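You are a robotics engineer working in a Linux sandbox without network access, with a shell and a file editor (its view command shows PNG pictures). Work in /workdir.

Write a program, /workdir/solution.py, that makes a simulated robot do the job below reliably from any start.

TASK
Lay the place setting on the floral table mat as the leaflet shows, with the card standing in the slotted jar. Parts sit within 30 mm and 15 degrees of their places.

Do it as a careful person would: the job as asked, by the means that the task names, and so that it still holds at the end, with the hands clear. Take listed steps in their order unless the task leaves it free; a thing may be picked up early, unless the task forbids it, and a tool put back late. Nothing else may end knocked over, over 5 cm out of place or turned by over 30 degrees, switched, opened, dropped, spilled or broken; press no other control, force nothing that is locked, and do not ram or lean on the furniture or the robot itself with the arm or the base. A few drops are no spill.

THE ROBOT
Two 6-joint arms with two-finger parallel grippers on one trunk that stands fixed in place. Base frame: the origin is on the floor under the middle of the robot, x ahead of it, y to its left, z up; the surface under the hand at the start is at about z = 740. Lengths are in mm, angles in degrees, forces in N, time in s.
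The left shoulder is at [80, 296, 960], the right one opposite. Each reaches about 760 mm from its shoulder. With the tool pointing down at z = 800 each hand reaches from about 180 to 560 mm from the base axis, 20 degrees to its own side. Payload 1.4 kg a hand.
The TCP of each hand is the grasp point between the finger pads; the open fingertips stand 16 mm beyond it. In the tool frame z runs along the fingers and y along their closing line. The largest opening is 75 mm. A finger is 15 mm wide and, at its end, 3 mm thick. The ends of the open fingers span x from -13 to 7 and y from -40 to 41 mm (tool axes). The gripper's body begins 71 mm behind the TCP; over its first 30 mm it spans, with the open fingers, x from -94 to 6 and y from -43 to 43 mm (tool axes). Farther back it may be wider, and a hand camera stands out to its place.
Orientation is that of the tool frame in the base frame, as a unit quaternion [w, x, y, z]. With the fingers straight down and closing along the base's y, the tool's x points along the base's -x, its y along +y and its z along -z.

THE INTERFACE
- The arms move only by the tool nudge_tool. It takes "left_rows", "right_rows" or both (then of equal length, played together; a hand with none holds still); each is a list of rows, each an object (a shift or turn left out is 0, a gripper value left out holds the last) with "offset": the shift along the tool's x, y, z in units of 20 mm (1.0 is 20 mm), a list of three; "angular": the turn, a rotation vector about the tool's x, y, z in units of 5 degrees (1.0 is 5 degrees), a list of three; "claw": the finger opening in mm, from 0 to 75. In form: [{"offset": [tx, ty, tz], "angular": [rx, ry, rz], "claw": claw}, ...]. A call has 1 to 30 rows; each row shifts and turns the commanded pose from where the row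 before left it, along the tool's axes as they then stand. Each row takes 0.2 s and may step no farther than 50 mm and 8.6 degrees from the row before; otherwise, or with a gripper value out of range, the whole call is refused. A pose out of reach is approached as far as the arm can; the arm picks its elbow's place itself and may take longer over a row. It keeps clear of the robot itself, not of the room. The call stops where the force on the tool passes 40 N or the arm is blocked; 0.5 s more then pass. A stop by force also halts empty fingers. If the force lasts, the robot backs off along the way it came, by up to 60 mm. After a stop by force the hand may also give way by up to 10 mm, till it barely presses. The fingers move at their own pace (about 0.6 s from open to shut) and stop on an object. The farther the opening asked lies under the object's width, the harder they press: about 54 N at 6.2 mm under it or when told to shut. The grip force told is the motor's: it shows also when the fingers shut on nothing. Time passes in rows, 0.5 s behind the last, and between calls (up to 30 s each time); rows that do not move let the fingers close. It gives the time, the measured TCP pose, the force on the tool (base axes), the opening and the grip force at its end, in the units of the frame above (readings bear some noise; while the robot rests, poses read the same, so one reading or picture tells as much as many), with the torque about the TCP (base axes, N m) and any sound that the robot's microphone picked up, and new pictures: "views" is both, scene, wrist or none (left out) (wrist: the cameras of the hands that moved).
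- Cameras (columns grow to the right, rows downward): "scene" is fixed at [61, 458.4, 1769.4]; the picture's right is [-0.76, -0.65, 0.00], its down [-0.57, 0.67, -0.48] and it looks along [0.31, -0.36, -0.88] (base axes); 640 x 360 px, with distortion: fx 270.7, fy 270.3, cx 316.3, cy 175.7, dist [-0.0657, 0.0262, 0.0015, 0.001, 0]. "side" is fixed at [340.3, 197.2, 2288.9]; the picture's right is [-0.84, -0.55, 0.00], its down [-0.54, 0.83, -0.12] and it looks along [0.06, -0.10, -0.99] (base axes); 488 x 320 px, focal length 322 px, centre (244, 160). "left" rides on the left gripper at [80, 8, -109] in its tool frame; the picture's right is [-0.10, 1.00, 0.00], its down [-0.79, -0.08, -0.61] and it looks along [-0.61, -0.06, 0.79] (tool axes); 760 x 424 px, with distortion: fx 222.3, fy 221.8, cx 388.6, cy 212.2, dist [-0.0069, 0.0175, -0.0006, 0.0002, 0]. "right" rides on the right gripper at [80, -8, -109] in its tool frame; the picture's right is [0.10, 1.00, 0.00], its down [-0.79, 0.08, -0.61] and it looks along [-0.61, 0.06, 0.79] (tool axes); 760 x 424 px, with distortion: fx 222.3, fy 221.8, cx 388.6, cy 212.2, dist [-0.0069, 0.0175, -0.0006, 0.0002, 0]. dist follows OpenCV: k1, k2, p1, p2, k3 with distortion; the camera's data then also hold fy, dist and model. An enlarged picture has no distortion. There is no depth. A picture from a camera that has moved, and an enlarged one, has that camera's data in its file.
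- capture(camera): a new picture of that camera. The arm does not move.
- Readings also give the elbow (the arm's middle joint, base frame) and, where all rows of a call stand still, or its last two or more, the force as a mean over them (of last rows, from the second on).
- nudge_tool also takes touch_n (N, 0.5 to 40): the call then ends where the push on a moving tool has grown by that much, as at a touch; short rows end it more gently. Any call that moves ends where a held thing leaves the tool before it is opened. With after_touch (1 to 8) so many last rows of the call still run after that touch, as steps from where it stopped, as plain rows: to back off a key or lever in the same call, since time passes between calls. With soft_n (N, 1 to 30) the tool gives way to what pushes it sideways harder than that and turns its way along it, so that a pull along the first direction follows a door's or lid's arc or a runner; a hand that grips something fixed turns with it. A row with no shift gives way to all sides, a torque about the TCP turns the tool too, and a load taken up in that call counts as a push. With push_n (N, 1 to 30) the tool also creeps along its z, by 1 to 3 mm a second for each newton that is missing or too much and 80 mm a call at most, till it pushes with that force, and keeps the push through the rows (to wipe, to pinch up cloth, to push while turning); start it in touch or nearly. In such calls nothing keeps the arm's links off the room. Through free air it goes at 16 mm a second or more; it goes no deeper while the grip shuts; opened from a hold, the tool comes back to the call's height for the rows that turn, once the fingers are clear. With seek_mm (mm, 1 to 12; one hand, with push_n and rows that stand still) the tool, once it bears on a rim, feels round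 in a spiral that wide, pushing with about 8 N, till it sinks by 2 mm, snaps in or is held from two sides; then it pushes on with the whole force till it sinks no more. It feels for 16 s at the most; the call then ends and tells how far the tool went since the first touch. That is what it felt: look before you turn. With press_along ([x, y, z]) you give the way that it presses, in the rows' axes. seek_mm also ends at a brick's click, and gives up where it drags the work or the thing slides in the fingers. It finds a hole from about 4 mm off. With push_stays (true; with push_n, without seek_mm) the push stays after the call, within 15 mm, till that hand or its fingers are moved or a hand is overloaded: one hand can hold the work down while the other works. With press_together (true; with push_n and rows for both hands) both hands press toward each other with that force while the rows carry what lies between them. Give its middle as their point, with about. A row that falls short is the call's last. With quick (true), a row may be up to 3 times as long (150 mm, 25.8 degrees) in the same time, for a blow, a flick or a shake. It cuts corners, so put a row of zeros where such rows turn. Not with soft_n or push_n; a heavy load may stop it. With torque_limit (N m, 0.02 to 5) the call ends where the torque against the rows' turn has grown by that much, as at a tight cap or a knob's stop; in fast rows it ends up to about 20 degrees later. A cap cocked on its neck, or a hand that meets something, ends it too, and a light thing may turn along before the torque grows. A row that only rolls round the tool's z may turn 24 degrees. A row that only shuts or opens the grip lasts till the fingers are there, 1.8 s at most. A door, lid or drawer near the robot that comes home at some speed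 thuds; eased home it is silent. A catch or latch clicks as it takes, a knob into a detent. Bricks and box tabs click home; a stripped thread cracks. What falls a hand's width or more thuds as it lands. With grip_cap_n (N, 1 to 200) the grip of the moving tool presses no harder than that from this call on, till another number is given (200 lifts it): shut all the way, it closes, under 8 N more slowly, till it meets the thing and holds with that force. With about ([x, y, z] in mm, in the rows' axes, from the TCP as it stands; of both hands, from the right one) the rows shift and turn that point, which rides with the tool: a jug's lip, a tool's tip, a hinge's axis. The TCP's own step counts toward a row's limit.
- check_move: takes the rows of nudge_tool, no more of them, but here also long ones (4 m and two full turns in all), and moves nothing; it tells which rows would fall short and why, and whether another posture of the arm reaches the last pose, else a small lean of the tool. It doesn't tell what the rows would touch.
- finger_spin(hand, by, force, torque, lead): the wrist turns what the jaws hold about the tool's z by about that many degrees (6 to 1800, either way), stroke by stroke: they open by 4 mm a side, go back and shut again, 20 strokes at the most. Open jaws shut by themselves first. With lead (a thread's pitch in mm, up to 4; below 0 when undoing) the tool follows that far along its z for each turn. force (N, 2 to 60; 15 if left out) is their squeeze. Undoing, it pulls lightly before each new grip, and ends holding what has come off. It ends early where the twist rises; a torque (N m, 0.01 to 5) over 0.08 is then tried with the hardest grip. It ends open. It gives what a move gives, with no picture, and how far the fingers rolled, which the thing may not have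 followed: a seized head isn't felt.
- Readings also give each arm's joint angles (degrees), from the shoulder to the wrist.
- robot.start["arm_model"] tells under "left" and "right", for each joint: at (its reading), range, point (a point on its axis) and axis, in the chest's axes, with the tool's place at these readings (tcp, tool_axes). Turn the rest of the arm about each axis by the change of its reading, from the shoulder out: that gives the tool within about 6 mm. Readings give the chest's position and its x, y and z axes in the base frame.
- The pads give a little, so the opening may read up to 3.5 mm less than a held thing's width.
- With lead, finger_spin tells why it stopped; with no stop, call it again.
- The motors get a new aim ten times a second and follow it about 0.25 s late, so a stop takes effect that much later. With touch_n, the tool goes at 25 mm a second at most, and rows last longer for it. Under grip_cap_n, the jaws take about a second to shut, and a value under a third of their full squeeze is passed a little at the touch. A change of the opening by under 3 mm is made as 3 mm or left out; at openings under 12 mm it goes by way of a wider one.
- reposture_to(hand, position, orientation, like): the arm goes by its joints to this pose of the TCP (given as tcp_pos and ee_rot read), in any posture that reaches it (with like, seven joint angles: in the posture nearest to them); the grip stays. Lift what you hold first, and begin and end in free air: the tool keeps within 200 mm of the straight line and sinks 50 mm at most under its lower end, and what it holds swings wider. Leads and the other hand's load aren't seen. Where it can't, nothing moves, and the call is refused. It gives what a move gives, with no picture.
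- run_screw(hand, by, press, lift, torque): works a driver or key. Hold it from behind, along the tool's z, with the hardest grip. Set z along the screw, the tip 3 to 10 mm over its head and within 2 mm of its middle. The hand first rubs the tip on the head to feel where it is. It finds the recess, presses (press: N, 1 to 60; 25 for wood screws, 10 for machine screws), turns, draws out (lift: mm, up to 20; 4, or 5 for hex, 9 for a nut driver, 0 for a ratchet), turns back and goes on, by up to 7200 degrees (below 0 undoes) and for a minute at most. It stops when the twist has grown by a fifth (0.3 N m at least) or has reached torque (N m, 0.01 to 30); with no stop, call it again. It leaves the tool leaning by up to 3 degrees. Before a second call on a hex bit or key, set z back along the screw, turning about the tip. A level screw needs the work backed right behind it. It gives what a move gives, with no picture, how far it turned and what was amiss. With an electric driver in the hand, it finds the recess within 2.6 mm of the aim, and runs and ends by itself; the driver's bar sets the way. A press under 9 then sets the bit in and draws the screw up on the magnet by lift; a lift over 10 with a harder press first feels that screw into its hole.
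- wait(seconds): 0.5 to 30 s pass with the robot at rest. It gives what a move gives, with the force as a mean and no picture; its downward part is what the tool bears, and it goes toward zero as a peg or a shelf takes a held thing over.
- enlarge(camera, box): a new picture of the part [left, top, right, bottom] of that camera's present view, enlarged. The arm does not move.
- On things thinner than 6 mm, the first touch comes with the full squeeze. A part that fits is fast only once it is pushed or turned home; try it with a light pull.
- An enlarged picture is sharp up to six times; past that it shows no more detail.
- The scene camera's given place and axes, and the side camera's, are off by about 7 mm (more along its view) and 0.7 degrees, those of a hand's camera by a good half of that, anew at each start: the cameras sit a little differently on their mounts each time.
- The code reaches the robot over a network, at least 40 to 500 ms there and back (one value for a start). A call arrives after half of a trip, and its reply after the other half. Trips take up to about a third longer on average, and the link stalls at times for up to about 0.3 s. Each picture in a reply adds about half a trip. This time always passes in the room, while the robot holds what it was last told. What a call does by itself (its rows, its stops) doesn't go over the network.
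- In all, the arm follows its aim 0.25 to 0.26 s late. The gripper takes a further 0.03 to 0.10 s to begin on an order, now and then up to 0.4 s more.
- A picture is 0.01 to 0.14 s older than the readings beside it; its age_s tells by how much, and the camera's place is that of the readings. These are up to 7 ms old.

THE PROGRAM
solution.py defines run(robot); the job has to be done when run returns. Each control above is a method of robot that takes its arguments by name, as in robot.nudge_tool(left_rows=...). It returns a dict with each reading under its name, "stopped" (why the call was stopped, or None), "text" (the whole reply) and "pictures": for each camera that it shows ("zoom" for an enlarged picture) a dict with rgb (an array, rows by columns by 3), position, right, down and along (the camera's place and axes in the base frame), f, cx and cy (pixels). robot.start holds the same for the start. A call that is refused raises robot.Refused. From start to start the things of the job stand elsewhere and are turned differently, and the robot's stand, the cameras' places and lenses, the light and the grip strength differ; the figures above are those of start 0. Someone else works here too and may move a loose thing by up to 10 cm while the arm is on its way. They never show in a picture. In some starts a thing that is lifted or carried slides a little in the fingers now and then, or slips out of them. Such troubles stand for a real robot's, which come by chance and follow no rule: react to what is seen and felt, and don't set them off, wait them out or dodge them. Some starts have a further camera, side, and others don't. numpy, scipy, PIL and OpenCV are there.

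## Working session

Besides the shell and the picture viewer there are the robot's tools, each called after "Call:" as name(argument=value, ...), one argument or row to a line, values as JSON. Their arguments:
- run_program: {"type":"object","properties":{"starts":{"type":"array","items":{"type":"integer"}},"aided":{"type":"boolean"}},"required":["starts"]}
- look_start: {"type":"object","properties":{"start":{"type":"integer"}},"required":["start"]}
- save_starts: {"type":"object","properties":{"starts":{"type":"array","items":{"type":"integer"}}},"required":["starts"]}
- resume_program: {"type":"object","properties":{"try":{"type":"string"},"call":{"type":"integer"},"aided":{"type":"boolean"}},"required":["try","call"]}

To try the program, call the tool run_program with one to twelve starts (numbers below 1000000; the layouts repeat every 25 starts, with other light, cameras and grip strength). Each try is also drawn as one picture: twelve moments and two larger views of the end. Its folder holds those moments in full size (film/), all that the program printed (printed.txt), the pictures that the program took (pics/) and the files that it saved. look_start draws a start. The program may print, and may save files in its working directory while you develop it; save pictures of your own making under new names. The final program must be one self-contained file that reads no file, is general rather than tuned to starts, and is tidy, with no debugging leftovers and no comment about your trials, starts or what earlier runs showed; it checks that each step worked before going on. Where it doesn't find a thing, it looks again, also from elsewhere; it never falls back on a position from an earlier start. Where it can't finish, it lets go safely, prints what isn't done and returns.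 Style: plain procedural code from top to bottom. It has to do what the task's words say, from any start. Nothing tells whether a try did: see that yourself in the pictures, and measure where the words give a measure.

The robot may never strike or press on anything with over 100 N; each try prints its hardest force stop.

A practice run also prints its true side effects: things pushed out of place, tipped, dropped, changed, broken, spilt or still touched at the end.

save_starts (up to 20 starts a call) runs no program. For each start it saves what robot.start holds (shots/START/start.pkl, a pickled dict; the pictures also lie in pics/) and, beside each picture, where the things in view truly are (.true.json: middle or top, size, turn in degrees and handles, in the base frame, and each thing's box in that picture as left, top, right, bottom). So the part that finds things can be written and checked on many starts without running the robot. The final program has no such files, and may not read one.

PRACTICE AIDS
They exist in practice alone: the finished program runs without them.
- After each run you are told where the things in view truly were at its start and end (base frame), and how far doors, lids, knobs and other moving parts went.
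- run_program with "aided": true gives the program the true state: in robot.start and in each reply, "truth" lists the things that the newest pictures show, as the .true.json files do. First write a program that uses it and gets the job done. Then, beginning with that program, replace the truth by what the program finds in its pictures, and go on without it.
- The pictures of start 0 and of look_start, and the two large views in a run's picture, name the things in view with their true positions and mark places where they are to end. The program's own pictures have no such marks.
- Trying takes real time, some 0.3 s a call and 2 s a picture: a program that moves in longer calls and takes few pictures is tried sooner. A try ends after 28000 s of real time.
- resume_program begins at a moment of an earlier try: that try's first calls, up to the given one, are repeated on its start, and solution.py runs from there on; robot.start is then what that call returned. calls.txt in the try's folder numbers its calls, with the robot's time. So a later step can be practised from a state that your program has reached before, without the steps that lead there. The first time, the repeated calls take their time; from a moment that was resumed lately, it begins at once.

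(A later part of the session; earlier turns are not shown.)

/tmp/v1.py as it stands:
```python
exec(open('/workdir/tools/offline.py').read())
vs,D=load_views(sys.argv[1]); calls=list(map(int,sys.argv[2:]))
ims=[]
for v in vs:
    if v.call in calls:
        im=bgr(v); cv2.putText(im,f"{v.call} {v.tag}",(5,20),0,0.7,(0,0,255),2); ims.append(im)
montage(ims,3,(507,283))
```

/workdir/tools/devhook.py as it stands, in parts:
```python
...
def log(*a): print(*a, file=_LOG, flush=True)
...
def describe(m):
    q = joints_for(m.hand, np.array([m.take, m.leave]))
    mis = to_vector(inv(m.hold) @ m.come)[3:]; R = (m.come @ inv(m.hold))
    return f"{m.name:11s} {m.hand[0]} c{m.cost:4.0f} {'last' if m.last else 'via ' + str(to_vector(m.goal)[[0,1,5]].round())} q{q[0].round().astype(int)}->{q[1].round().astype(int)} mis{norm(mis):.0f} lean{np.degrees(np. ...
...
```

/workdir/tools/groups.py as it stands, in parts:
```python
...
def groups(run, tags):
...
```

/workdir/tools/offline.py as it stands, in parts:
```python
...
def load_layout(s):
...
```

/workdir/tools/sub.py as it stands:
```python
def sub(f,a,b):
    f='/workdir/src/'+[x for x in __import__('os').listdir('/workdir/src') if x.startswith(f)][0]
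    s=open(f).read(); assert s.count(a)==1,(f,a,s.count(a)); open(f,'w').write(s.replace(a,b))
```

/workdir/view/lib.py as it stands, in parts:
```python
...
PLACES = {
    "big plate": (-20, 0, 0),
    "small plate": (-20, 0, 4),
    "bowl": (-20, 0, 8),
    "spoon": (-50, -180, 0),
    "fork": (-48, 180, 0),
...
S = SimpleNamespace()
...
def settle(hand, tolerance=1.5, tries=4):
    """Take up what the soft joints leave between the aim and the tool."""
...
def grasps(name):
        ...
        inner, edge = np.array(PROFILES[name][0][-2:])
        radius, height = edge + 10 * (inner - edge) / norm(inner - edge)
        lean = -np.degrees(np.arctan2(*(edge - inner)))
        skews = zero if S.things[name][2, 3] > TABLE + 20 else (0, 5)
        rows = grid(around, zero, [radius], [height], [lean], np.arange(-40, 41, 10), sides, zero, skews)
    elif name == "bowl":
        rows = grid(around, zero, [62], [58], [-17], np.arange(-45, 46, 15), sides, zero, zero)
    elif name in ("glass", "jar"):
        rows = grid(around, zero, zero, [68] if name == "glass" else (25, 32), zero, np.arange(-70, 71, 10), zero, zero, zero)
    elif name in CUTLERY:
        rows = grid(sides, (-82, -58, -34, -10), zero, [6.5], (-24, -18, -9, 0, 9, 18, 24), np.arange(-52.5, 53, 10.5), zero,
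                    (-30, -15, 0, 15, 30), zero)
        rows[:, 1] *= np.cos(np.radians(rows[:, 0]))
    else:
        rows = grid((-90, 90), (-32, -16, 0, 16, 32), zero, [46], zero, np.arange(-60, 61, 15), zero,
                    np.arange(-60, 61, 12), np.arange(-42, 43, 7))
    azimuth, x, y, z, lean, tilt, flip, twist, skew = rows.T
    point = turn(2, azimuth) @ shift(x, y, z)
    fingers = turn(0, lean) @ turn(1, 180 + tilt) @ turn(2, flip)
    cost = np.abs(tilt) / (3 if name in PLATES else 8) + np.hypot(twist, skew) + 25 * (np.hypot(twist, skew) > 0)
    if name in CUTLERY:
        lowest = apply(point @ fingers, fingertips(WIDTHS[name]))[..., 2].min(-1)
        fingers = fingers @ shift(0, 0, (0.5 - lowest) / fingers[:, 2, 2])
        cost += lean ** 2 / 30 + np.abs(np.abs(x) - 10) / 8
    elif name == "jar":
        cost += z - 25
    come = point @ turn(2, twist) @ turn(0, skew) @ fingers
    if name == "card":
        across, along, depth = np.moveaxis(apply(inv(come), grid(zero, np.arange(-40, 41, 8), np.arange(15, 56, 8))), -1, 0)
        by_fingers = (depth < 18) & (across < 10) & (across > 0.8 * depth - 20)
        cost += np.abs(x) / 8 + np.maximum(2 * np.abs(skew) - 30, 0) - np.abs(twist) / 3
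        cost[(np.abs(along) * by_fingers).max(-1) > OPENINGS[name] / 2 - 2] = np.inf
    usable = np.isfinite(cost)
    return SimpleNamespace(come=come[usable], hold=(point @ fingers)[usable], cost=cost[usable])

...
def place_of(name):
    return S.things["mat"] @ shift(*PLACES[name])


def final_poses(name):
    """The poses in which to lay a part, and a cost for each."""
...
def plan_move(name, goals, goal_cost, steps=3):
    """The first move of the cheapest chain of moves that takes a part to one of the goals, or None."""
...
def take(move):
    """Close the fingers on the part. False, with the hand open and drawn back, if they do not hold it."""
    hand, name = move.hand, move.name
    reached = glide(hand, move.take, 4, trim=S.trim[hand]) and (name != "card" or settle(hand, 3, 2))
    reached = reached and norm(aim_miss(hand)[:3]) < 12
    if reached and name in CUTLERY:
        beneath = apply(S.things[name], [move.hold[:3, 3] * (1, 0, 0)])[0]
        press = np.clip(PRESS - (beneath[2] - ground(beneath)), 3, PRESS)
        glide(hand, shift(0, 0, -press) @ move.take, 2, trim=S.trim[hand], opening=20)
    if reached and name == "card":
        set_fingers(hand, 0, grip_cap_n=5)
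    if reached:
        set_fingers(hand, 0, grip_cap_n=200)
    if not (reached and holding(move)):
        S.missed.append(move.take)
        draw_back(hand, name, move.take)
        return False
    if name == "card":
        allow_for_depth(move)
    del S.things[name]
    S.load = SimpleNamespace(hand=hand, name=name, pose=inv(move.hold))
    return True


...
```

Call:
run_program(
  starts=[102,103,104,114,115,116,118,121],
  aided=true,
)

```text
start 102: the program ran to its end; ended at 1019 s after 326 calls; force stops 0; side effects: none; picture: runs/033_start102/film.png
truly, at the start (base frame, mm): blue-rimmed plate middle [266.0, 363.0, 780.0], turned -87.0 degrees; small lattice plate middle [310.0, -322.0, 780.0], turned -72.0 degrees; blue floral bowl middle [588.0, -337.0, 774.0], turned -107.0 degrees; bamboo fork middle [522.0, 501.0, 764.0], turned 180.0 degrees; bamboo spoon middle [642.0, 466.0, 746.0], turned -175.0 degrees; green glass middle [498.0, -540.0, 790.0], turned -154.0 degrees; slotted jar middle [485.0, 354.0, 761.0], turned -58.0 degrees; green-edged card middle [571.0, 299.0, 774.0], turned -97.0 degrees; plate riser middle [310.0, -322.0, 755.0], turned -72.0 degrees; plate riser middle [266.0, 363.0, 755.0], turned -87.0 degrees; card block middle [571.0, 299.0, 750.0], turned -97.0 degrees; cutlery rest middle [549.0, 498.0, 749.0], turned -90.0 degrees; floral table mat middle [366.0, 0.0, 742.0], turned -90.0 degrees
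truly, at the end (base frame, mm): blue-rimmed plate middle [346.0, 11.0, 755.0], turned -77.0 degrees; small lattice plate middle [345.0, 10.0, 759.0], turned -59.0 degrees; blue floral bowl middle [352.0, 0.0, 786.0], turned -49.0 degrees; bamboo fork middle [318.0, 181.0, 751.0], turned -90.0 degrees; bamboo spoon middle [320.0, -180.0, 751.0], turned -89.0 degrees; green glass middle [485.0, -166.0, 795.0], turned -95.0 degrees; slotted jar middle [488.0, 171.0, 766.0], turned -90.0 degrees; green-edged card middle [488.0, 173.0, 802.0], turned -89.0 degrees; card block middle [563.0, 304.0, 750.0], turned -97.0 degrees; plate riser middle [310.0, -322.0, 755.0], turned -72.0 degrees; cutlery rest middle [549.0, 498.0, 749.0], turned -90.0 degrees; place setting leaflet middle [698.0, 16.0, 873.0], turned -87.0 degrees; plate riser middle [266.0, 363.0, 755.0], turned -87.0 degrees; floral table mat middle [366.0, 0.0, 742.0], turned -90.0 degrees
The place setting is laid.

start 103: the program ran to its end; ended at 1076 s after 312 calls; force stops 0; side effects: none; picture: runs/033_start103/film.png
truly, at the start (base frame, mm): blue-rimmed plate middle [305.0, 315.0, 780.0], turned -84.0 degrees; small lattice plate middle [278.0, -356.0, 780.0], turned -87.0 degrees; blue floral bowl middle [653.0, -407.0, 774.0], turned -132.0 degrees; bamboo fork middle [504.0, 448.0, 764.0], turned 175.0 degrees; bamboo spoon middle [637.0, 475.0, 746.0], turned 147.0 degrees; green glass middle [411.0, -550.0, 790.0], turned -90.0 degrees; slotted jar middle [538.0, 280.0, 761.0], turned -103.0 degrees; green-edged card middle [645.0, 265.0, 774.0], turned -55.0 degrees; floral table mat middle [416.0, -50.0, 742.0], turned -90.0 degrees; plate riser middle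 [278.0, -356.0, 755.0], turned -87.0 degrees; cutlery rest middle [530.0, 443.0, 749.0], turned -95.0 degrees
truly, at the end (base frame, mm): blue-rimmed plate middle [396.0, -51.0, 755.0], turned -103.0 degrees; small lattice plate middle [391.0, -50.0, 759.0], turned -76.0 degrees; blue floral bowl middle [399.0, -53.0, 786.0], turned -58.0 degrees; bamboo fork middle [368.0, 129.0, 751.0], turned -90.0 degrees; bamboo spoon middle [371.0, -235.0, 751.0], turned -90.0 degrees; green glass middle [539.0, -222.0, 795.0], turned -40.0 degrees; slotted jar middle [536.0, 117.0, 766.0], turned -90.0 degrees; green-edged card middle [538.0, 118.0, 802.0], turned -90.0 degrees; card block middle [648.0, 267.0, 750.0], turned -58.0 degrees; plate riser middle [278.0, -356.0, 755.0], turned -87.0 degrees; cutlery rest middle [530.0, 443.0, 749.0], turned -95.0 degrees; place setting leaflet middle [749.0, -47.0, 873.0], turned -90.0 degrees; plate riser middle [305.0, 315.0, 755.0], turned -84.0 degrees; floral table mat middle [416.0, -50.0, 742.0], turned -90.0 degrees
The place setting is laid.

start 104: the program ran to its end; ended at 976 s after 310 calls; force stops 0; side effects: none; picture: runs/033_start104/film.png
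truly, at the start (base frame, mm): blue-rimmed plate middle [283.0, 332.0, 780.0], turned -118.0 degrees; small lattice plate middle [258.0, -454.0, 780.0], turned -101.0 degrees; blue floral bowl middle [493.0, -456.0, 774.0], turned 166.0 degrees; bamboo fork middle [543.0, 390.0, 764.0], turned 180.0 degrees; bamboo spoon middle [691.0, 404.0, 749.0], turned -70.0 degrees; green glass middle [366.0, -649.0, 790.0], turned 102.0 degrees; slotted jar middle [675.0, 191.0, 761.0], turned 176.0 degrees; green-edged card middle [539.0, 226.0, 774.0], turned -96.0 degrees; plate riser middle [258.0, -454.0, 755.0], turned -101.0 degrees; floral table mat middle [366.0, -100.0, 742.0], turned -90.0 degrees; card block middle [539.0, 226.0, 750.0], turned -96.0 degrees; cutlery rest middle [570.0, 388.0, 749.0], turned -90.0 degrees
truly, at the end (base frame, mm): blue-rimmed plate middle [342.0, -89.0, 755.0], turned -148.0 degrees; small lattice plate middle [342.0, -94.0, 759.0], turned -51.0 degrees; blue floral bowl middle [353.0, -98.0, 786.0], turned -127.0 degrees; bamboo fork middle [322.0, 81.0, 751.0], turned -89.0 degrees; bamboo spoon middle [313.0, -279.0, 751.0], turned -90.0 degrees; green glass middle [486.0, -266.0, 795.0], turned 163.0 degrees; slotted jar middle [489.0, 72.0, 766.0], turned 91.0 degrees; green-edged card middle [489.0, 72.0, 802.0], turned -88.0 degrees; card block middle [529.0, 230.0, 750.0], turned -95.0 degrees; cutlery rest middle [570.0, 388.0, 749.0], turned -90.0 degrees; plate riser middle [258.0, -454.0, 755.0], turned -101.0 degrees; plate riser middle [283.0, 332.0, 755.0], turned -118.0 degrees; place setting leaflet middle [726.0, -93.0, 873.0], turned -88.0 degrees; floral table mat middle [366.0, -100.0, 742.0], turned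 -90.0 degrees
The place setting is laid.

start 114: the program ran to its end; ended at 1223 s after 353 calls; force stops 0; side effects: none; picture: runs/033_start114/film.png
truly, at the start (base frame, mm): blue-rimmed plate middle [318.0, 407.0, 780.0], turned -74.0 degrees; small lattice plate middle [289.0, -357.0, 780.0], turned -103.0 degrees; blue floral bowl middle [505.0, -322.0, 774.0], turned -90.0 degrees; bamboo fork middle [676.0, 529.0, 746.0], turned 6.0 degrees; bamboo spoon middle [532.0, 549.0, 764.0], turned -179.0 degrees; green glass middle [624.0, -468.0, 790.0], turned 5.0 degrees; slotted jar middle [536.0, 336.0, 761.0], turned -82.0 degrees; green-edged card middle [621.0, 344.0, 774.0], turned -113.0 degrees; floral table mat middle [366.0, 50.0, 742.0], turned -90.0 degrees; cutlery rest middle [558.0, 513.0, 749.0], turned -92.0 degrees; card block middle [621.0, 344.0, 750.0], turned -113.0 degrees; plate riser middle [289.0, -357.0, 755.0], turned -103.0 degrees
truly, at the end (base frame, mm): blue-rimmed plate middle [347.0, 50.0, 755.0], turned -75.0 degrees; small lattice plate middle [343.0, 44.0, 759.0], turned -94.0 degrees; blue floral bowl middle [344.0, 51.0, 786.0], turned -23.0 degrees; bamboo fork middle [317.0, 228.0, 751.0], turned -91.0 degrees; bamboo spoon middle [318.0, -132.0, 751.0], turned -90.0 degrees; green glass middle [486.0, -124.0, 795.0], turned 71.0 degrees; slotted jar middle [486.0, 218.0, 766.0], turned -89.0 degrees; green-edged card middle [486.0, 217.0, 802.0], turned -88.0 degrees; card block middle [624.0, 344.0, 750.0], turned -115.0 degrees; cutlery rest middle [555.0, 510.0, 749.0], turned -91.0 degrees; plate riser middle [289.0, -357.0, 755.0], turned -103.0 degrees; plate riser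 middle [318.0, 407.0, 755.0], turned -74.0 degrees; place setting leaflet middle [718.0, 50.0, 873.0], turned -87.0 degrees
The place setting is laid.

start 115: the program ran to its end; ended at 1108 s after 295 calls; force stops 0; side effects: none; picture: runs/033_start115/film.png
truly, at the start (base frame, mm): blue-rimmed plate middle [290.0, 446.0, 780.0], turned -84.0 degrees; small lattice plate middle [241.0, -302.0, 780.0], turned -92.0 degrees; blue floral bowl middle [569.0, -300.0, 774.0], turned -113.0 degrees; bamboo fork middle [636.0, 523.0, 750.0], turned 101.0 degrees; bamboo spoon middle [511.0, 256.0, 751.0], turned 90.0 degrees; green glass middle [434.0, -395.0, 790.0], turned -90.0 degrees; slotted jar middle [514.0, 353.0, 761.0], turned -56.0 degrees; green-edged card middle [612.0, 361.0, 774.0], turned -82.0 degrees; card block middle [612.0, 361.0, 750.0], turned -82.0 degrees; cutlery rest middle [566.0, 518.0, 749.0], turned -92.0 degrees; floral table mat middle [366.0, 50.0, 742.0], turned -90.0 degrees
truly, at the end (base frame, mm): blue-rimmed plate middle [341.0, 51.0, 755.0], turned -83.0 degrees; small lattice plate middle [343.0, 54.0, 759.0], turned -82.0 degrees; blue floral bowl middle [353.0, 49.0, 786.0], turned -62.0 degrees; bamboo fork middle [322.0, 232.0, 751.0], turned -90.0 degrees; bamboo spoon middle [317.0, -127.0, 751.0], turned -86.0 degrees; green glass middle [487.0, -117.0, 795.0], turned -39.0 degrees; slotted jar middle [487.0, 222.0, 766.0], turned -89.0 degrees; green-edged card middle [486.0, 222.0, 802.0], turned -89.0 degrees; card block middle [600.0, 359.0, 750.0], turned -67.0 degrees; cutlery rest middle [566.0, 518.0, 749.0], turned -92.0 degrees; plate riser middle [241.0, -302.0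, 755.0], turned -92.0 degrees; place setting leaflet middle [728.0, 70.0, 873.0], turned -90.0 degrees; plate riser middle [290.0, 446.0, 755.0], turned -84.0 degrees; floral table mat middle [366.0, 50.0, 742.0], turned -90.0 degrees
The place setting is laid.

start 116: the program ran to its end; ended at 1282 s after 337 calls; force stops 0; side effects: none; picture: runs/033_start116/film.png
truly, at the start (base frame, mm): blue-rimmed plate middle [286.0, 332.0, 780.0], turned -89.0 degrees; small lattice plate middle [289.0, -397.0, 780.0], turned -99.0 degrees; blue floral bowl middle [527.0, -450.0, 774.0], turned 131.0 degrees; bamboo fork middle [482.0, 346.0, 764.0], turned -15.0 degrees; bamboo spoon middle [700.0, 288.0, 746.0], turned -171.0 degrees; green glass middle [465.0, -600.0, 790.0], turned -106.0 degrees; slotted jar middle [619.0, 511.0, 761.0], turned -129.0 degrees; green-edged card middle [614.0, 244.0, 774.0], turned -88.0 degrees; cutlery rest middle [516.0, 378.0, 749.0], turned -92.0 degrees; floral table mat middle [366.0, -50.0, 742.0], turned -90.0 degrees; card block middle [614.0, 244.0, 750.0], turned -88.0 degrees; place setting leaflet middle [698.0, -50.0, 873.0], turned -81.0 degrees
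truly, at the end (base frame, mm): blue-rimmed plate middle [344.0, -49.0, 755.0], turned -90.0 degrees; small lattice plate middle [343.0, -49.0, 759.0], turned -100.0 degrees; blue floral bowl middle [350.0, -55.0, 786.0], turned -167.0 degrees; bamboo fork middle [316.0, 129.0, 751.0], turned -90.0 degrees; bamboo spoon middle [307.0, -231.0, 751.0], turned -87.0 degrees; green glass middle [484.0, -218.0, 795.0], turned -46.0 degrees; slotted jar middle [488.0, 118.0, 766.0], turned 90.0 degrees; green-edged card middle [488.0, 123.0, 802.0], turned -90.0 degrees; card block middle [539.0, 211.0, 750.0], turned -20.0 degrees; cutlery rest middle [516.0, 378.0, 749.0], turned -92.0 degrees; plate riser middle [289.0, -397.0, 755.0], turned -99.0 degrees; place setting leaflet middle [698.0, -50.0, 873.0], turned -81.0 degrees; plate riser middle [286.0, 332.0, 755.0], turned -89.0 degrees; floral table mat middle [366.0, -50.0, 742.0], turned -90.0 degrees
The place setting is laid.

start 118: the program ran to its end; ended at 5877 s after 1744 calls; force stops 0; side effects: none; picture: runs/033_start118/film.png
truly, at the start (base frame, mm): blue-rimmed plate middle [325.0, 352.0, 780.0], turned -103.0 degrees; small lattice plate middle [271.0, -479.0, 780.0], turned -122.0 degrees; blue floral bowl middle [535.0, -430.0, 774.0], turned -169.0 degrees; bamboo fork middle [534.0, 382.0, 764.0], turned 177.0 degrees; bamboo spoon middle [588.0, 380.0, 764.0], turned 177.0 degrees; green glass middle [474.0, -619.0, 790.0], turned 150.0 degrees; slotted jar middle [741.0, 327.0, 761.0], turned 118.0 degrees; green-edged card middle [571.0, 217.0, 774.0], turned -94.0 degrees; floral table mat middle [366.0, -100.0, 742.0], turned -90.0 degrees; card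 block middle [571.0, 217.0, 750.0], turned -94.0 degrees; cutlery rest middle [561.0, 378.0, 749.0], turned -93.0 degrees; place setting leaflet middle [675.0, -91.0, 873.0], turned -86.0 degrees
truly, at the end (base frame, mm): blue-rimmed plate middle [339.0, -101.0, 755.0], turned -123.0 degrees; small lattice plate middle [338.0, -107.0, 759.0], turned -62.0 degrees; blue floral bowl middle [351.0, -104.0, 786.0], turned -106.0 degrees; bamboo fork middle [315.0, 83.0, 751.0], turned -91.0 degrees; bamboo spoon middle [312.0, -283.0, 751.0], turned -90.0 degrees; green glass middle [484.0, -275.0, 795.0], turned -159.0 degrees; slotted jar middle [487.0, 70.0, 766.0], turned 57.0 degrees; green-edged card middle [571.0, 217.0, 774.0], turned -94.0 degrees; plate riser middle [325.0, 352.0, 755.0], turned -103.0 degrees; plate riser middle [271.0, -479.0, 755.0], turned -122.0 degrees; cutlery rest middle [561.0, 378.0, 749.0], turned -93.0 degrees; floral table mat middle [366.0, -100.0, 742.0], turned -90.0 degrees; card block middle [571.0, 217.0, 750.0], turned -94.0 degrees
the jar does not come to lie in its place
the jar is not to be found
the arms find no way to move the jar
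Not done: jar, card

start 121: the program ran to its end; ended at 1078 s after 307 calls; force stops 0; side effects: none; picture: runs/033_start121/film.png
truly, at the start (base frame, mm): blue-rimmed plate middle [327.0, 490.0, 780.0], turned -79.0 degrees; small lattice plate middle [275.0, -320.0, 780.0], turned -68.0 degrees; blue floral bowl middle [543.0, -291.0, 774.0], turned -156.0 degrees; bamboo fork middle [695.0, 501.0, 749.0], turned -66.0 degrees; bamboo spoon middle [333.0, 266.0, 751.0], turned 81.0 degrees; green glass middle [550.0, -490.0, 790.0], turned -126.0 degrees; slotted jar middle [588.0, 121.0, 761.0], turned 169.0 degrees; green-edged card middle [630.0, 339.0, 774.0], turned -94.0 degrees; floral table mat middle [366.0, 50.0, 742.0], turned -90.0 degrees; plate riser middle [327.0, 490.0, 755.0], turned -79.0 degrees; plate riser middle [275.0, -320.0, 755.0], turned -68.0 degrees; cutlery rest middle [556.0, 501.0, 749.0], turned -84.0 degrees; card block middle [630.0, 339.0, 750.0], turned -94.0 degrees
truly, at the end (base frame, mm): blue-rimmed plate middle [343.0, 50.0, 755.0], turned -70.0 degrees; small lattice plate middle [340.0, 52.0, 759.0], turned -47.0 degrees; blue floral bowl middle [352.0, 45.0, 786.0], turned -102.0 degrees; bamboo fork middle [312.0, 229.0, 751.0], turned -90.0 degrees; bamboo spoon middle [320.0, -131.0, 751.0], turned -86.0 degrees; green glass middle [485.0, -121.0, 795.0], turned -66.0 degrees; slotted jar middle [485.0, 219.0, 766.0], turned 91.0 degrees; green-edged card middle [486.0, 217.0, 802.0], turned -88.0 degrees; card block middle [625.0, 343.0, 750.0], turned -108.0 degrees; place setting leaflet middle [730.0, 52.0, 873.0], turned -91.0 degrees; cutlery rest middle [556.0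, 499.0, 749.0], turned -84.0 degrees; plate riser middle [275.0, -320.0, 755.0], turned -68.0 degrees; floral table mat middle [366.0, 50.0, 742.0], turned -90.0 degrees; plate riser middle [327.0, 490.0, 755.0], turned -79.0 degrees
The place setting is laid.
```

```bash
cd /workdir; python3 tools/jumps.py runs/033*; for s in 102 103 104 114 115 116 121; do echo == $s; grep -v '^#' runs/033_start$s/log.txt | grep -E "FAILED|False|NONE|NO VIEW|out_of|push_block|set_aside|block believed" | cut -c1-150; done; grep -v '^#' runs/033_start118/log.txt | grep -E "jar" | cut -c1-170 | head -50
```

```text
033_start102 
033_start103 
033_start104 
033_start114 
033_start115 
033_start116 card@171-183 80mm 58deg; block@171-183 79mm 58deg; card@260-273 5mm 10deg; block@260-273 4mm 10deg
033_start118 
033_start121 
== 102
out_of_place @322 [] (13s)
block believed [563.7 305.3 740.    0.    0.   -6.8] home [572.7 298.2 740.    0.    0.   -6.5]
== 103
out_of_place @308 [] (11s)
block believed [650.7 266.1 740.    0.    0.   32.4] home [649.7 267.  740.    0.    0.   32.3]
== 104
out_of_place @306 [] (12s)
block believed [529.4 229.8 740.    0.    0.   -5.4] home [539.9 227.5 740.    0.    0.   -5.5]
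== 114
make_room @197 fork False (96s)
take @206 fork False width 30.0 (0s)
out_of_place @349 [] (11s)
block believed [625.1 346.3 740.    0.    0.  -25.4] home [623.2 343.1 740.    0.    0.  -24.8]
== 115
out_of_place @290 [] (20s)
block believed [599.4 358.9 740.    0.    0.   23. ] home [609.5 363.7 740.    0.    0.    9. ]
== 116
make_room @151 spoon False (66s)
take @158 spoon False width 30.0 (0s)
make_room @171 spoon False (77s)
search @280 card v2 NONE (4s)
out_of_place @333 [] (11s)
block believed [538.4 211.9 740.    0.    0.   69.6] home [543.7 209.1 740.    0.    0.   69.6]
== 121
out_of_place @303 [] (17s)
block believed [626.1 343.  740.    0.    0.  -18.4] home [635.5 341.6 740.    0.    0.   -4.4]
search @65 jar v10 0.49 seen1.0 [745 318 740  32] err[ 3 -1  0] yaw5 next[0.35, 0.31] (2s)
search @70 jar v2 0.84 seen1.0 [740 320 740  26] err[-2  1  0] yaw-2 next[] (1s)
search @246 jar v2 0.74 seen1.0 [742 319 740  27] err[ 0 -1  0] yaw-1 next[] (4s)
plan_move @246 jar         l c  23 last q[ 4 76 42 10 11 13]->[-27  36 122 -31   8  10] mis0 lean0 at[ 0.  0. 32.] out0 (2s)
glance @249 jar none (0s)
take @251 jar True width 43.5 (0s)
search @259 jar v2 0.48 seen1.0 [662 313 740  29] err[-1 -2  0] yaw48 tilt180 next[] (2s)
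search @263 jar v2 0.44 seen1.0 [664 316 740 -40] err[2 1 0] yaw-21 tilt180 next[] (2s)
plan_move @263 jar         l c   8 last q[ 2 69 48 30  4 13]->[-35  48  85  29 -29 -60] mis0 lean0 at[ 0.  0. 25.] out0 (2s)
glance @267 jar 0.27 seen1.0 moved[0. 1.] [664 317 740 -28] err[2 2 0] yaw-9 tilt180 (0s)
search @271 jar v2 0.50 seen1.0 [662 312 740  12] err[-1 -3  0] yaw31 tilt180 next[] (1s)
plan_move @271 jar         l c   7 last q[ 0 68 50 29 -8 -8]->[-33  43  97  11 -17 -27] mis0 lean0 at[ 0.  0. 25.] out0 (1s)
glance @274 jar 0.25 seen1.0 moved[-1.  4.] [661 316 740   9] err[-1  1  0] yaw28 tilt180 (0s)
take @276 jar True width 45.1 (0s)
search @285 jar v2 0.39 seen1.0 [450  27 745  47] err[-36 -37   0] yaw80 tilt180 next[0.3, 0.28] (3s)
search @287 jar v3 0.30 seen1.0 [528  73 745  -1] err[41  9  0] yaw33 tilt180 next[0.27, 0.27] (2s)
search @293 jar v3 0.31 seen1.0 [519 -19 745  -1] err[ 33 -83   0] yaw32 tilt180 next[0.3, 0.29] (2s)
search @297 jar v2 0.53 seen0.9 [496 -56 745  36] err[   9 -120    0] yaw69 tilt180 next[0.35, 0.3] (2s)
search @301 jar v2 0.42 seen1.0 [510 -48 745   0] err[  23 -112    0] yaw33 tilt180 next[0.36] (2s)
search @303 jar v3 0.32 seen1.0 [510 -48 745   0] err[  23 -112    0] yaw33 tilt180 next[0.27] (2s)
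search @305 jar v4 0.27 seen1.0 [510 -47 745  -2] err[  23 -111    0] yaw31 tilt180 next[0.26, 0.24] (3s)
search @325 jar v8 0.42 seen1.0 [ 532 -184  745    0] err[  46 -247    0] yaw33 tilt180 next[0.28, 0.25] (3s)
search @329 jar v2 0.34 seen1.0 [ 495 -167  745  -37] err[   8 -231    0] yaw-3 tilt180 next[0.27, 0.19] (2s)
search @331 jar v3 0.43 seen0.8 [ 510 -127  745    5] err[  24 -191    0] yaw38 tilt180 next[0.24] (3s)
search @335 jar v2 0.37 seen1.0 [ 503 -133  745  -32] err[  17 -197    0] yaw2 tilt180 next[0.33, 0.29] (2s)
search @337 jar v3 0.27 seen1.0 [512 -92 745   2] err[  25 -156    0] yaw35 tilt180 next[0.22, 0.22] (3s)
search @356 jar v8 0.42 seen1.0 [ 532 -183  745    0] err[  46 -247    0] yaw33 tilt180 next[0.34, 0.3] (6s)
search @360 jar v2 0.39 seen1.0 [ 526 -190  745    0] err[  40 -254    0] yaw33 tilt180 next[0.37] (2s)
search @362 jar v3 0.26 seen1.0 [ 503 -194  745  -27] err[  17 -258    0] yaw7 tilt180 next[0.24] (2s)
search @366 jar v2 0.46 seen1.0 [ 523 -190  745   -4] err[  36 -254    0] yaw29 tilt180 next[0.32, 0.21] (2s)
search @370 jar v2 0.45 seen0.9 [ 531 -156  745    0] err[  44 -220    0] yaw33 tilt180 next[0.41, 0.36] (2s)
plan_move @370 jar         r c   6 last q[ 15  49  87  19 -10 -14]->[39 63 59 33  2  9] mis0 lean0 at[ 0.  0. 25.] out0 (1s)
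glance @372 jar 0.22 seen1.0 moved[11. -7.] [ 542 -162  745    2] err[  56 -226    0] yaw35 tilt180 (0s)
search @376 jar v2 0.38 seen1.0 [ 523 -206  745    0] err[  37 -270    0] yaw33 tilt180 next[0.37, 0.36] (2s)
search @378 jar v3 0.37 seen1.0 [ 523 -206  745    0] err[  37 -270    0] yaw34 tilt180 next[0.29, 0.24] (3s)
search @380 jar v4 0.30 seen1.0 [ 523 -206  745    0] err[  37 -270    0] yaw33 tilt180 next[0.29, 0.25] (4s)
search @387 jar v3 0.47 seen0.9 [ 443 -315  745  -91] err[ -43 -379    0] yaw-58 tilt180 next[0.44, 0.44] (2s)
search @391 jar v2 0.38 seen0.8 [ 477 -316  745  -91] err[  -9 -380    0] yaw-57 tilt180 next[0.37, 0.33] (4s)
search @393 jar v3 0.30 seen0.8 [ 489 -316  745  -90] err[   3 -380    0] yaw-57 tilt180 next[0.29, 0.29] (2s)
search @397 jar v2 0.37 seen1.0 [ 511 -154  745  -35] err[  24 -218    0] yaw-1 tilt180 next[0.35, 0.33] (2s)
search @399 jar v3 0.31 seen1.0 [ 514 -149  745  -36] err[  28 -213    0] yaw-3 tilt180 next[0.3] (2s)
search @401 jar v4 0.26 seen1.0 [ 516 -177  745    0] err[  29 -241    0] yaw34 tilt180 next[] (3s)
search @405 jar v2 0.31 seen1.0 [ 354 -322  745  -91] err[-132 -386    0] yaw-58 tilt180 next[0.31, 0.28] (2s)
search @407 jar v3 0.27 seen1.0 [ 424 -268  745  -87] err[ -63 -332    0] yaw-53 tilt180 next[0.21, 0.2] (3s)
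search @428 jar v8 0.56 seen0.8 [ 518 -210  745    0] err[  31 -274    0] yaw33 tilt180 next[0.45, 0.42] (2s)
search @432 jar v2 0.46 seen1.0 [ 518 -160  745   -2] err[  31 -224    0] yaw31 tilt180 next[0.33, 0.31] (2s)
search @436 jar v2 0.38 seen1.0 [ 518 -160  745   -5] err[  32 -224    0] yaw29 tilt180 next[0.37, 0.34] (2s)
search @438 jar v3 0.30 seen1.0 [ 518 -160  745   -4] err[  32 -224    0] yaw29 tilt180 next[0.29, 0.25] (3s)
search @440 jar v4 0.27 seen1.0 [ 503 -191  745  -24] err[  17 -255    0] yaw9 tilt180 next[0.24, 0.18] (3s)
search @444 jar v2 0.49 seen0.9 [ 425 -281  745  -55] err[ -62 -345    0] yaw-22 tilt180 next[0.4, 0.38] (2s)
```

```bash
cd /workdir; grep -E "^#(24[7-9]|25[0-7]) " runs/033_start118/log.txt | cut -c1-250; grep -E "^(left|right) \[" -A0 runs/033_start118/log.txt | cut -c1-200; python3 /tmp/v1.py runs/033_start118 244 246 249 257 259 263
```

```text
#247 t901 l n18 [707.4 328.  798.7] miss [-0.7  1.5 -2.1] q [ 5. 62. 64.  3. 12. 14.] F [-0.5, -0.6, -0.7] op 69.4 0.1   
#248 t902 l n2 [708.1 326.8 797.8] miss [ 0.   0.3 -3. ] q [ 5. 62. 65.  2. 12. 14.] F [-2.3, 0.5, 0.6] op 69.4 0.2   
#249 t903 l n2 [708.  325.7 800. ] miss [-0.1 -0.8 -0.8] q [ 5. 62. 64.  2. 12. 14.] F [-0.2, -0.1, -0.9] op 69.4 0.1   
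#250 t906 l n12 [742.8 319.  777.8] miss [1.2 0.4 6. ] q [ 4. 75. 42. 10. 11. 13.] F [-3.6, -0.6, 1.6] op 69.4 0.0   
#251 t908 l n1 [743.4 319.6 777.9] miss [1.7 1.  6.1] q [ 4. 75. 42. 10. 11. 13.] F [-6.3, -1.0, 0.8] op 43.5 55.0 {'grip_cap_n': 200}  
#252 t912 l n30 [717.6 319.  918.5] miss [232.3 255.  116.6] q [ 4. 56. 49. 22. 11. 13.] F [-0.9, -0.8, -0.4] op 0.0 36.3  stopped in row 15 (left hand): the held thing left the tool; the commanded pose is now the measured one 
#253 reposture_to {'hand': 'left', 'position': [720.9117669860079, 325.7947750266208, 937.6436281861737], 'like': [-4.1, 55.8, 0.0, 48.6, 22.0, 78.9, -13.5], 'orientation': [0.4673209119837411, 0.11594962308813699, 0.8763363943346733, -0.014190633985
#254 t915 l n1 [720.6 319.  924.3] miss [2.7 0.  5.3] q [ 4. 56. 48. 21. 11. 13.] F [-1.8, -0.1, -0.8] op 70.1 0.0   
#255 t917 l n7 [683.2 326.2 945.4] miss [-0.2 -0.5 -1.5] q [ 5. 44. 63. 19. 12. 14.] F [1.8, 0.1, -0.2] op 70.1 0.0   
#256 t922 l n18 [796.2 300.4 958.4] miss [-0.7 -0.3 -1. ] q [ -1.  60.  54.  -2.   6. 112.] F [-1.0, -0.5, -0.6] op 70.1 0.1   
#257 enlarge {'camera': 'left', 'box': [0, 197, 313, 372]}
left [ 0.2  0.4 -0.1  3.   2.3 -1.8  1.7 -0.2 -2.   0.1 -1.1  0.   1.2  1.6 -2.  -0.   0.  -0.   0.   0.   0.3  0.5]
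right [ 0.5  0.9  0.1 -4.5  2.6  0.9 -1.7  0.2  0.3  0.2 -1.6  0.1  3.3  0.1 -9.3 -0.3 -0.4  0.   0.   0.   0.   0.8]
```

View /workdir/view/a.png

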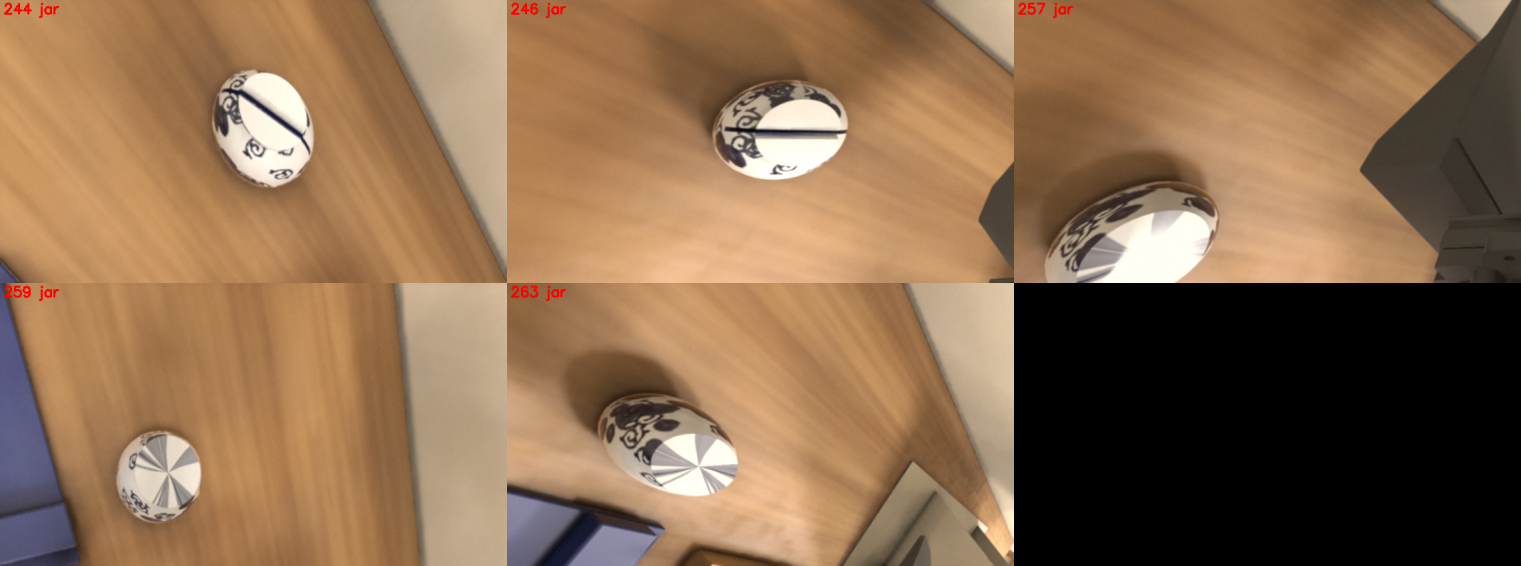

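```bash
cd /workdir; grep -E "^#(20[1-6]) |@(197|20[0-9]|21[0-9]) " runs/033_start114/log.txt | cut -c1-200; echo; grep -E "^#(15[3-8]|17[3-9]) |@(15[0-9]|16[0-9]|17[0-9]|18[0-3]) " runs/033_start116/log.txt | cut -c1-200; cat > /tmp/d7.py <<'EOF'
exec(open('/workdir/tools/offline.py').read())
for s in map(int,sys.argv[1:]):
  for e3 in (3,-5):
    load_layout(s); S.error['left'][3]=e3
    for n in list(PLACES)[:6]: S.things[n]=place_of(n)
    t=time.time(); m=plan_move('jar',*final_poses('jar'))
    print(s,e3,S.things['jar'][:2,3],describe(m)[12:] if m else None,round(time.time()-t),flush=True)
EOF
python3 - <<'EOF'
exec(open('/workdir/tools/sub.py').read())
sub('60', '[68] if name == "glass" else (25, 32)', '[68 if name == "glass" else 23]')
sub('60', '''    elif name == "jar":
        cost += z - 25
''', '')
sub('70', '(name != "card" or settle(hand, 3, 2))', '(name not in ("jar", "card") or settle(hand, 3, 2))')
EOF
timeout 500 python3 /tmp/d7.py 18 4 10 16 21 13
```

```text
search @197 card v2 0.70 seen1.0 [627 339 747 -24] err[ 4 -2  0] yaw-1 next[0.25] (4s)
plan_move @197 fork        l c  99 last q[  20   81   32   42    3 -104]->[ -1  31 129  33  24   5] mis30 lean0 at[-55.   6.  19.] out0 (88s)
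make_room @197 fork False (96s)
#201 t764 l n12 [675.8 469.5 767.8] miss [-3.2 -1.2  8.4] q [  20.   78.   35.   43.    4. -103.] F [-7.5, -1.5, 4.1] op 30.6 0.4   
#202 t766 l n4 [685.2 473.  765.8] miss [ 6.2  2.3 14.4] q [  20.   79.   34.   40.    4. -103.] F [-3.8, -1.5, 3.0] op 19.7 0.5   
#203 t767 l n1 [694.6 475.7 775.8] miss [15.6  5.  24.4] q [  20.   79.   34.   37.    4. -104.] F [0.5, 0.2, -0.8] op 0.0 39.5 {'grip_cap_n': 200} stopped in row 1 (left hand): the held thing left th
#204 reposture_to {'hand': 'left', 'position': [693.3, 474.9, 769.2], 'like': [-20.2, 79.1, 0.0, 34.0, 37.3, 85.7, 103.8], 'orientation': [-0.166965358281862, 0.8488238873131786, -0.460904372263104, 0
#205 t769 l n1 [694.6 476.2 775.8] miss [ 0.   0.5 -0. ] q [  20.   79.   34.   37.    4. -104.] F [1.0, 0.1, 0.0] op 30.0 0.0   
#206 t771 l n7 [658.4 466.5 795.7] miss [-1.2 -0.1 -4.1] q [  20.   68.   49.   39.    3. -103.] F [-0.4, 0.4, -0.9] op 30.0 0.0   
take @206 fork False width 30.0 (0s)
search @211 rest v2 0.89 seen1.0 [559 511 740  -1] err[2 3 0] yaw0 next[0.41, 0.39] (1s)
search @215 fork v2 0.76 seen1.0 [673 521 740 126] err[ 3 -1  0] yaw1 next[0.37] (5s)
plan_move @215 fork        l c  64 via [448. 448. 120.] q[26 83 29 38 37 80]->[ 32  36 124   0  43  95] mis0 lean0 at[ 3.  6. 20.] out0 (15s)

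search @151 card v2 0.63 seen1.0 [619 242 747   2] err[1 1 0] yaw1 next[0.22, 0.2] (3s)
plan_move @151 spoon       l c 133 via [450. 248.  -1.] q[ 5 74 50 20 23 56]->[-23  33 136 -19 -33  -3] mis30 lean0 at[-47.  -6.  20.] out0 (58s)
make_room @151 spoon False (66s)
#153 t612 l n2 [660.3 330.5 785.3] miss [-0.6  0.1  1.3] q [ 9. 65. 65. 13. 36. 54.] F [-0.8, 0.7, 1.1] op 38.9 0.1   
glance @153 spoon none (0s)
#154 t615 l n12 [689.2 313.4 765.9] miss [-0.3  6.   7.9] q [ 7. 76. 48. 18. 35. 51.] F [-6.9, 1.1, 3.7] op 38.9 0.1   
#155 t617 l n5 [695.7 308.2 763.9] miss [ 6.2  0.8 13.9] q [ 6. 77. 47. 15. 35. 51.] F [-0.3, 0.0, 1.9] op 19.7 0.1   
#156 t618 l n1 [697.4 307.4 765. ] miss [ 7.9 -0.1 15. ] q [ 6. 77. 47. 15. 35. 51.] F [-1.7, -0.5, 0.8] op 0.0 42.0 {'grip_cap_n': 200}  
#157 t619 l n1 [698.7 308.7 765.3] miss [ 9.2  1.3 15.3] q [ 6. 77. 47. 15. 34. 51.] F [-1.6, 0.1, 2.0] op 30.0 0.1   
#158 t622 l n8 [666.9 330.2 786.6] miss [ 6.  -0.1  2.5] q [ 9. 66. 64. 12. 36. 54.] F [1.9, 0.7, -0.6] op 30.0 0.1   
take @158 spoon False width 30.0 (0s)
search @162 spoon v2 0.55 seen1.0 [740 296 740 -59] err[-1  4  0] yaw0 next[0.3, 0.21] (7s)
search @167 spoon v2 0.61 seen1.0 [741 294 740 -60] err[-1  2  0] yaw0 next[0.33, 0.22] (10s)
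plan_move @167 spoon       l c 144 via [399. 149.  -1.] q[ 2 81 41 11 14 32]->[-41  33 139 -26 -41 -17] mis30 lean0 at[-26.  -4.  18.] out0 (19s)
search @171 card v2 0.67 seen1.0 [619 245 747   1] err[1 4 0] yaw-1 next[] (2s)
plan_move @171 spoon       l c 136 via [450. 248.  -1.] q[ 6 79 40 23 18 51]->[-24  30 142 -21 -34  -5] mis15 lean0 at[-71.  -6.  20.] out0 (69s)
make_room @171 spoon False (77s)
#173 t733 l n2 [684.1 317.2 784.8] miss [-0.7 -0.2  0.7] q [ 3. 65. 67.  1. 15. 33.] F [0.2, 0.4, 0.5] op 39.1 0.0   
glance @173 spoon none (0s)
#174 t736 l n12 [720.7 307.9 762.8] miss [0.6 0.7 4.8] q [ 2. 81. 40. 12. 14. 32.] F [-2.5, 0.2, 0.4] op 39.1 0.0   
#175 t738 l n4 [723.7 307.7 763.8] miss [ 3.7  0.5 13.8] q [ 2. 81. 39. 11. 14. 32.] F [-1.2, 0.1, 1.5] op 20.0 0.1   
#176 t739 l n1 [727.1 307.8 767.6] miss [ 7.1  0.7 17.7] q [ 2. 81. 40.  9. 14. 32.] F [-1.1, 0.3, 3.0] op 10.9 54.3 {'grip_cap_n': 200}  
take @176 spoon True width 10.9 (0s)
#177 t746 l n30 [413.3 162.9 848.4] miss [40.4 17.6 60.4] q [-33.  17. 134. -12. -34.  -7.] F [-0.8, -0.1, -1.3] op 11.1 54.0   
#178 t749 l n9 [371.2 144.5 788. ] miss [-1.6 -0.8 -0. ] q [-41.  27. 139. -20. -42. -18.] F [-0.2, 2.4, 1.1] op 11.1 53.6   
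#179 t751 l n7 [375.2 143.2 769.5] miss [ 2.4 -2.1  6.5] q [-41.  33. 139. -26. -42. -17.] F [-1.5, 0.0, 5.0] op 11.1 54.2   
18 3 [741. 327.] l c  30 last q[ 3 76 45  5  4  3]->[-29  38 123 -35   1   0] mis0 lean0 at[ 0.  0. 23.] 1
18 -5 [741. 327.] None 0
4 3 [675. 191.] l c  24 last q[-14  69  53  19 -18 -24]->[-23  43 104   1  29  40] mis0 lean0 at[ 0.  0. 23.] 0
4 -5 [675. 191.] l c  27 last q[-14  72  53  14 -23 -21]->[-18  47 102   0  37  39] mis0 lean0 at[ 0.  0. 23.] 0
10 3 [682. 323.] l c   9 last q[ 6 68 55 18 19 24]->[-23  35 120 -13 -20 -26] mis0 lean0 at[ 0.  0. 23.] 0
10 -5 [682. 323.] l c  41 via [446. 450.   0.] q[ -4  76  45  22 -29 -28]->[  9  39 117  -1 -43 -49] mis0 lean0 at[ 0.  0. 23.] 23
16 3 [619. 511.] l c  11 last q[ 15  71  48  33 -33 -48]->[-16  40 107   3  32  46] mis0 lean0 at[ 0.  0. 23.] 1
16 -5 [619. 511.] l c  22 last q[ 17  69  53  25 -15 -18]->[-13  57  72  53  40  86] mis0 lean0 at[ 0.  0. 23.] 0
21 3 [588. 121.] l c  30 last q[-21  58  72  19  -9 -17]->[-5 42 99 28 29 73] mis0 lean0 at[ 0.  0. 23.] 0
21 -5 [588. 121.] l c  30 last q[-20  66  56  35  -9 -16]->[-5 48 87 41 29 73] mis0 lean0 at[ 0.  0. 23.] 0
13 3 [538. 187.] l c   2 last q[-13  59  66  42  -1  -9]->[-29  57  68  42   1   1] mis0 lean0 at[ 0.  0. 23.] 2
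13 -5 [538. 187.] l c   3 last q[-12  57  70  38   4  11]->[-27  55  73  38   8  22] mis0 lean0 at[ 0.  0. 23.] 1
```

```bash
cd /workdir; python3 - <<'EOF'
import re,glob,collections,numpy as np
T=collections.defaultdict(list);F=collections.defaultdict(list)
for f in glob.glob('runs/03[0-3]*/log.txt'):
    if 'start34' in f: continue
    for m in re.finditer(r'^(search|glance) @\d+ (.*?) (?:v(\d+) )?(-?\d\.\d+) seen(\S+) .*?err\[(.*?)\](.*)',open(f).read(),re.M):
        k,n,v,s,seen,e,rest=m.groups(); e=np.array(e.split(),float)
        if 'tilt180' in rest and np.hypot(*e[:2])<15: continue
        key=(n,k if k=='glance' else 'close' if int(v)<=4 else 'wide')
        (T if np.hypot(*e[:2])<20 else F)[key].append(float(s))
for k in sorted(T):
    if k[1]!='wide': print(k,len(T[k]),np.sort(T[k])[:4],np.median(T[k]).round(2),'false',len(F[k]),np.sort(F[k])[-3:])
EOF
```

```text
('big plate', 'close') 46 [0.62 0.64 0.64 0.73] 0.88 false 0 []
('big plate', 'glance') 22 [0.65 0.85 0.88 0.9 ] 0.93 false 0 []
('block', 'close') 31 [0.46 0.47 0.49 0.51] 0.67 false 0 []
('block', 'glance') 6 [0.03 0.07 0.16 0.16] 0.16 false 0 []
('bowl', 'close') 46 [0.43 0.43 0.44 0.47] 0.55 false 0 []
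('bowl', 'glance') 22 [0.68 0.69 0.71 0.72] 0.78 false 0 []
('card', 'close') 90 [0.28 0.31 0.33 0.34] 0.69 false 10 [0.32 0.34 0.41]
('card', 'glance') 19 [0.36 0.42 0.43 0.51] 0.62 false 0 []
('fork', 'close') 88 [0.44 0.47 0.48 0.49] 0.67 false 10 [0.56 0.56 0.69]
('fork', 'glance') 34 [0.47 0.47 0.49 0.52] 0.7 false 1 [0.62]
('glass', 'close') 48 [0.46 0.51 0.52 0.53] 0.6 false 0 []
('glass', 'glance') 18 [0.43 0.44 0.57 0.62] 0.7 false 0 []
('jar', 'close') 55 [0.29 0.29 0.32 0.32] 0.65 false 311 [0.6 0.6 0.6]
('jar', 'glance') 43 [0.25 0.31 0.33 0.39] 0.68 false 11 [0.42 0.44 0.47]
('mat', 'close') 28 [0.83 0.85 0.86 0.87] 0.91 false 0 []
('mat', 'glance') 135 [0.43 0.47 0.48 0.5 ] 0.71 false 0 []
('rest', 'close') 32 [0.6  0.62 0.7  0.75] 0.82 false 0 []
('small plate', 'close') 64 [0.38 0.38 0.41 0.42] 0.56 false 0 []
('small plate', 'glance') 18 [0.66 0.71 0.73 0.73] 0.81 false 0 []
('spoon', 'close') 121 [0.39 0.4  0.43 0.44] 0.74 false 7 [0.51 0.62 0.63]
('spoon', 'glance') 61 [0.43 0.44 0.54 0.56] 0.72 false 1 [0.]
```

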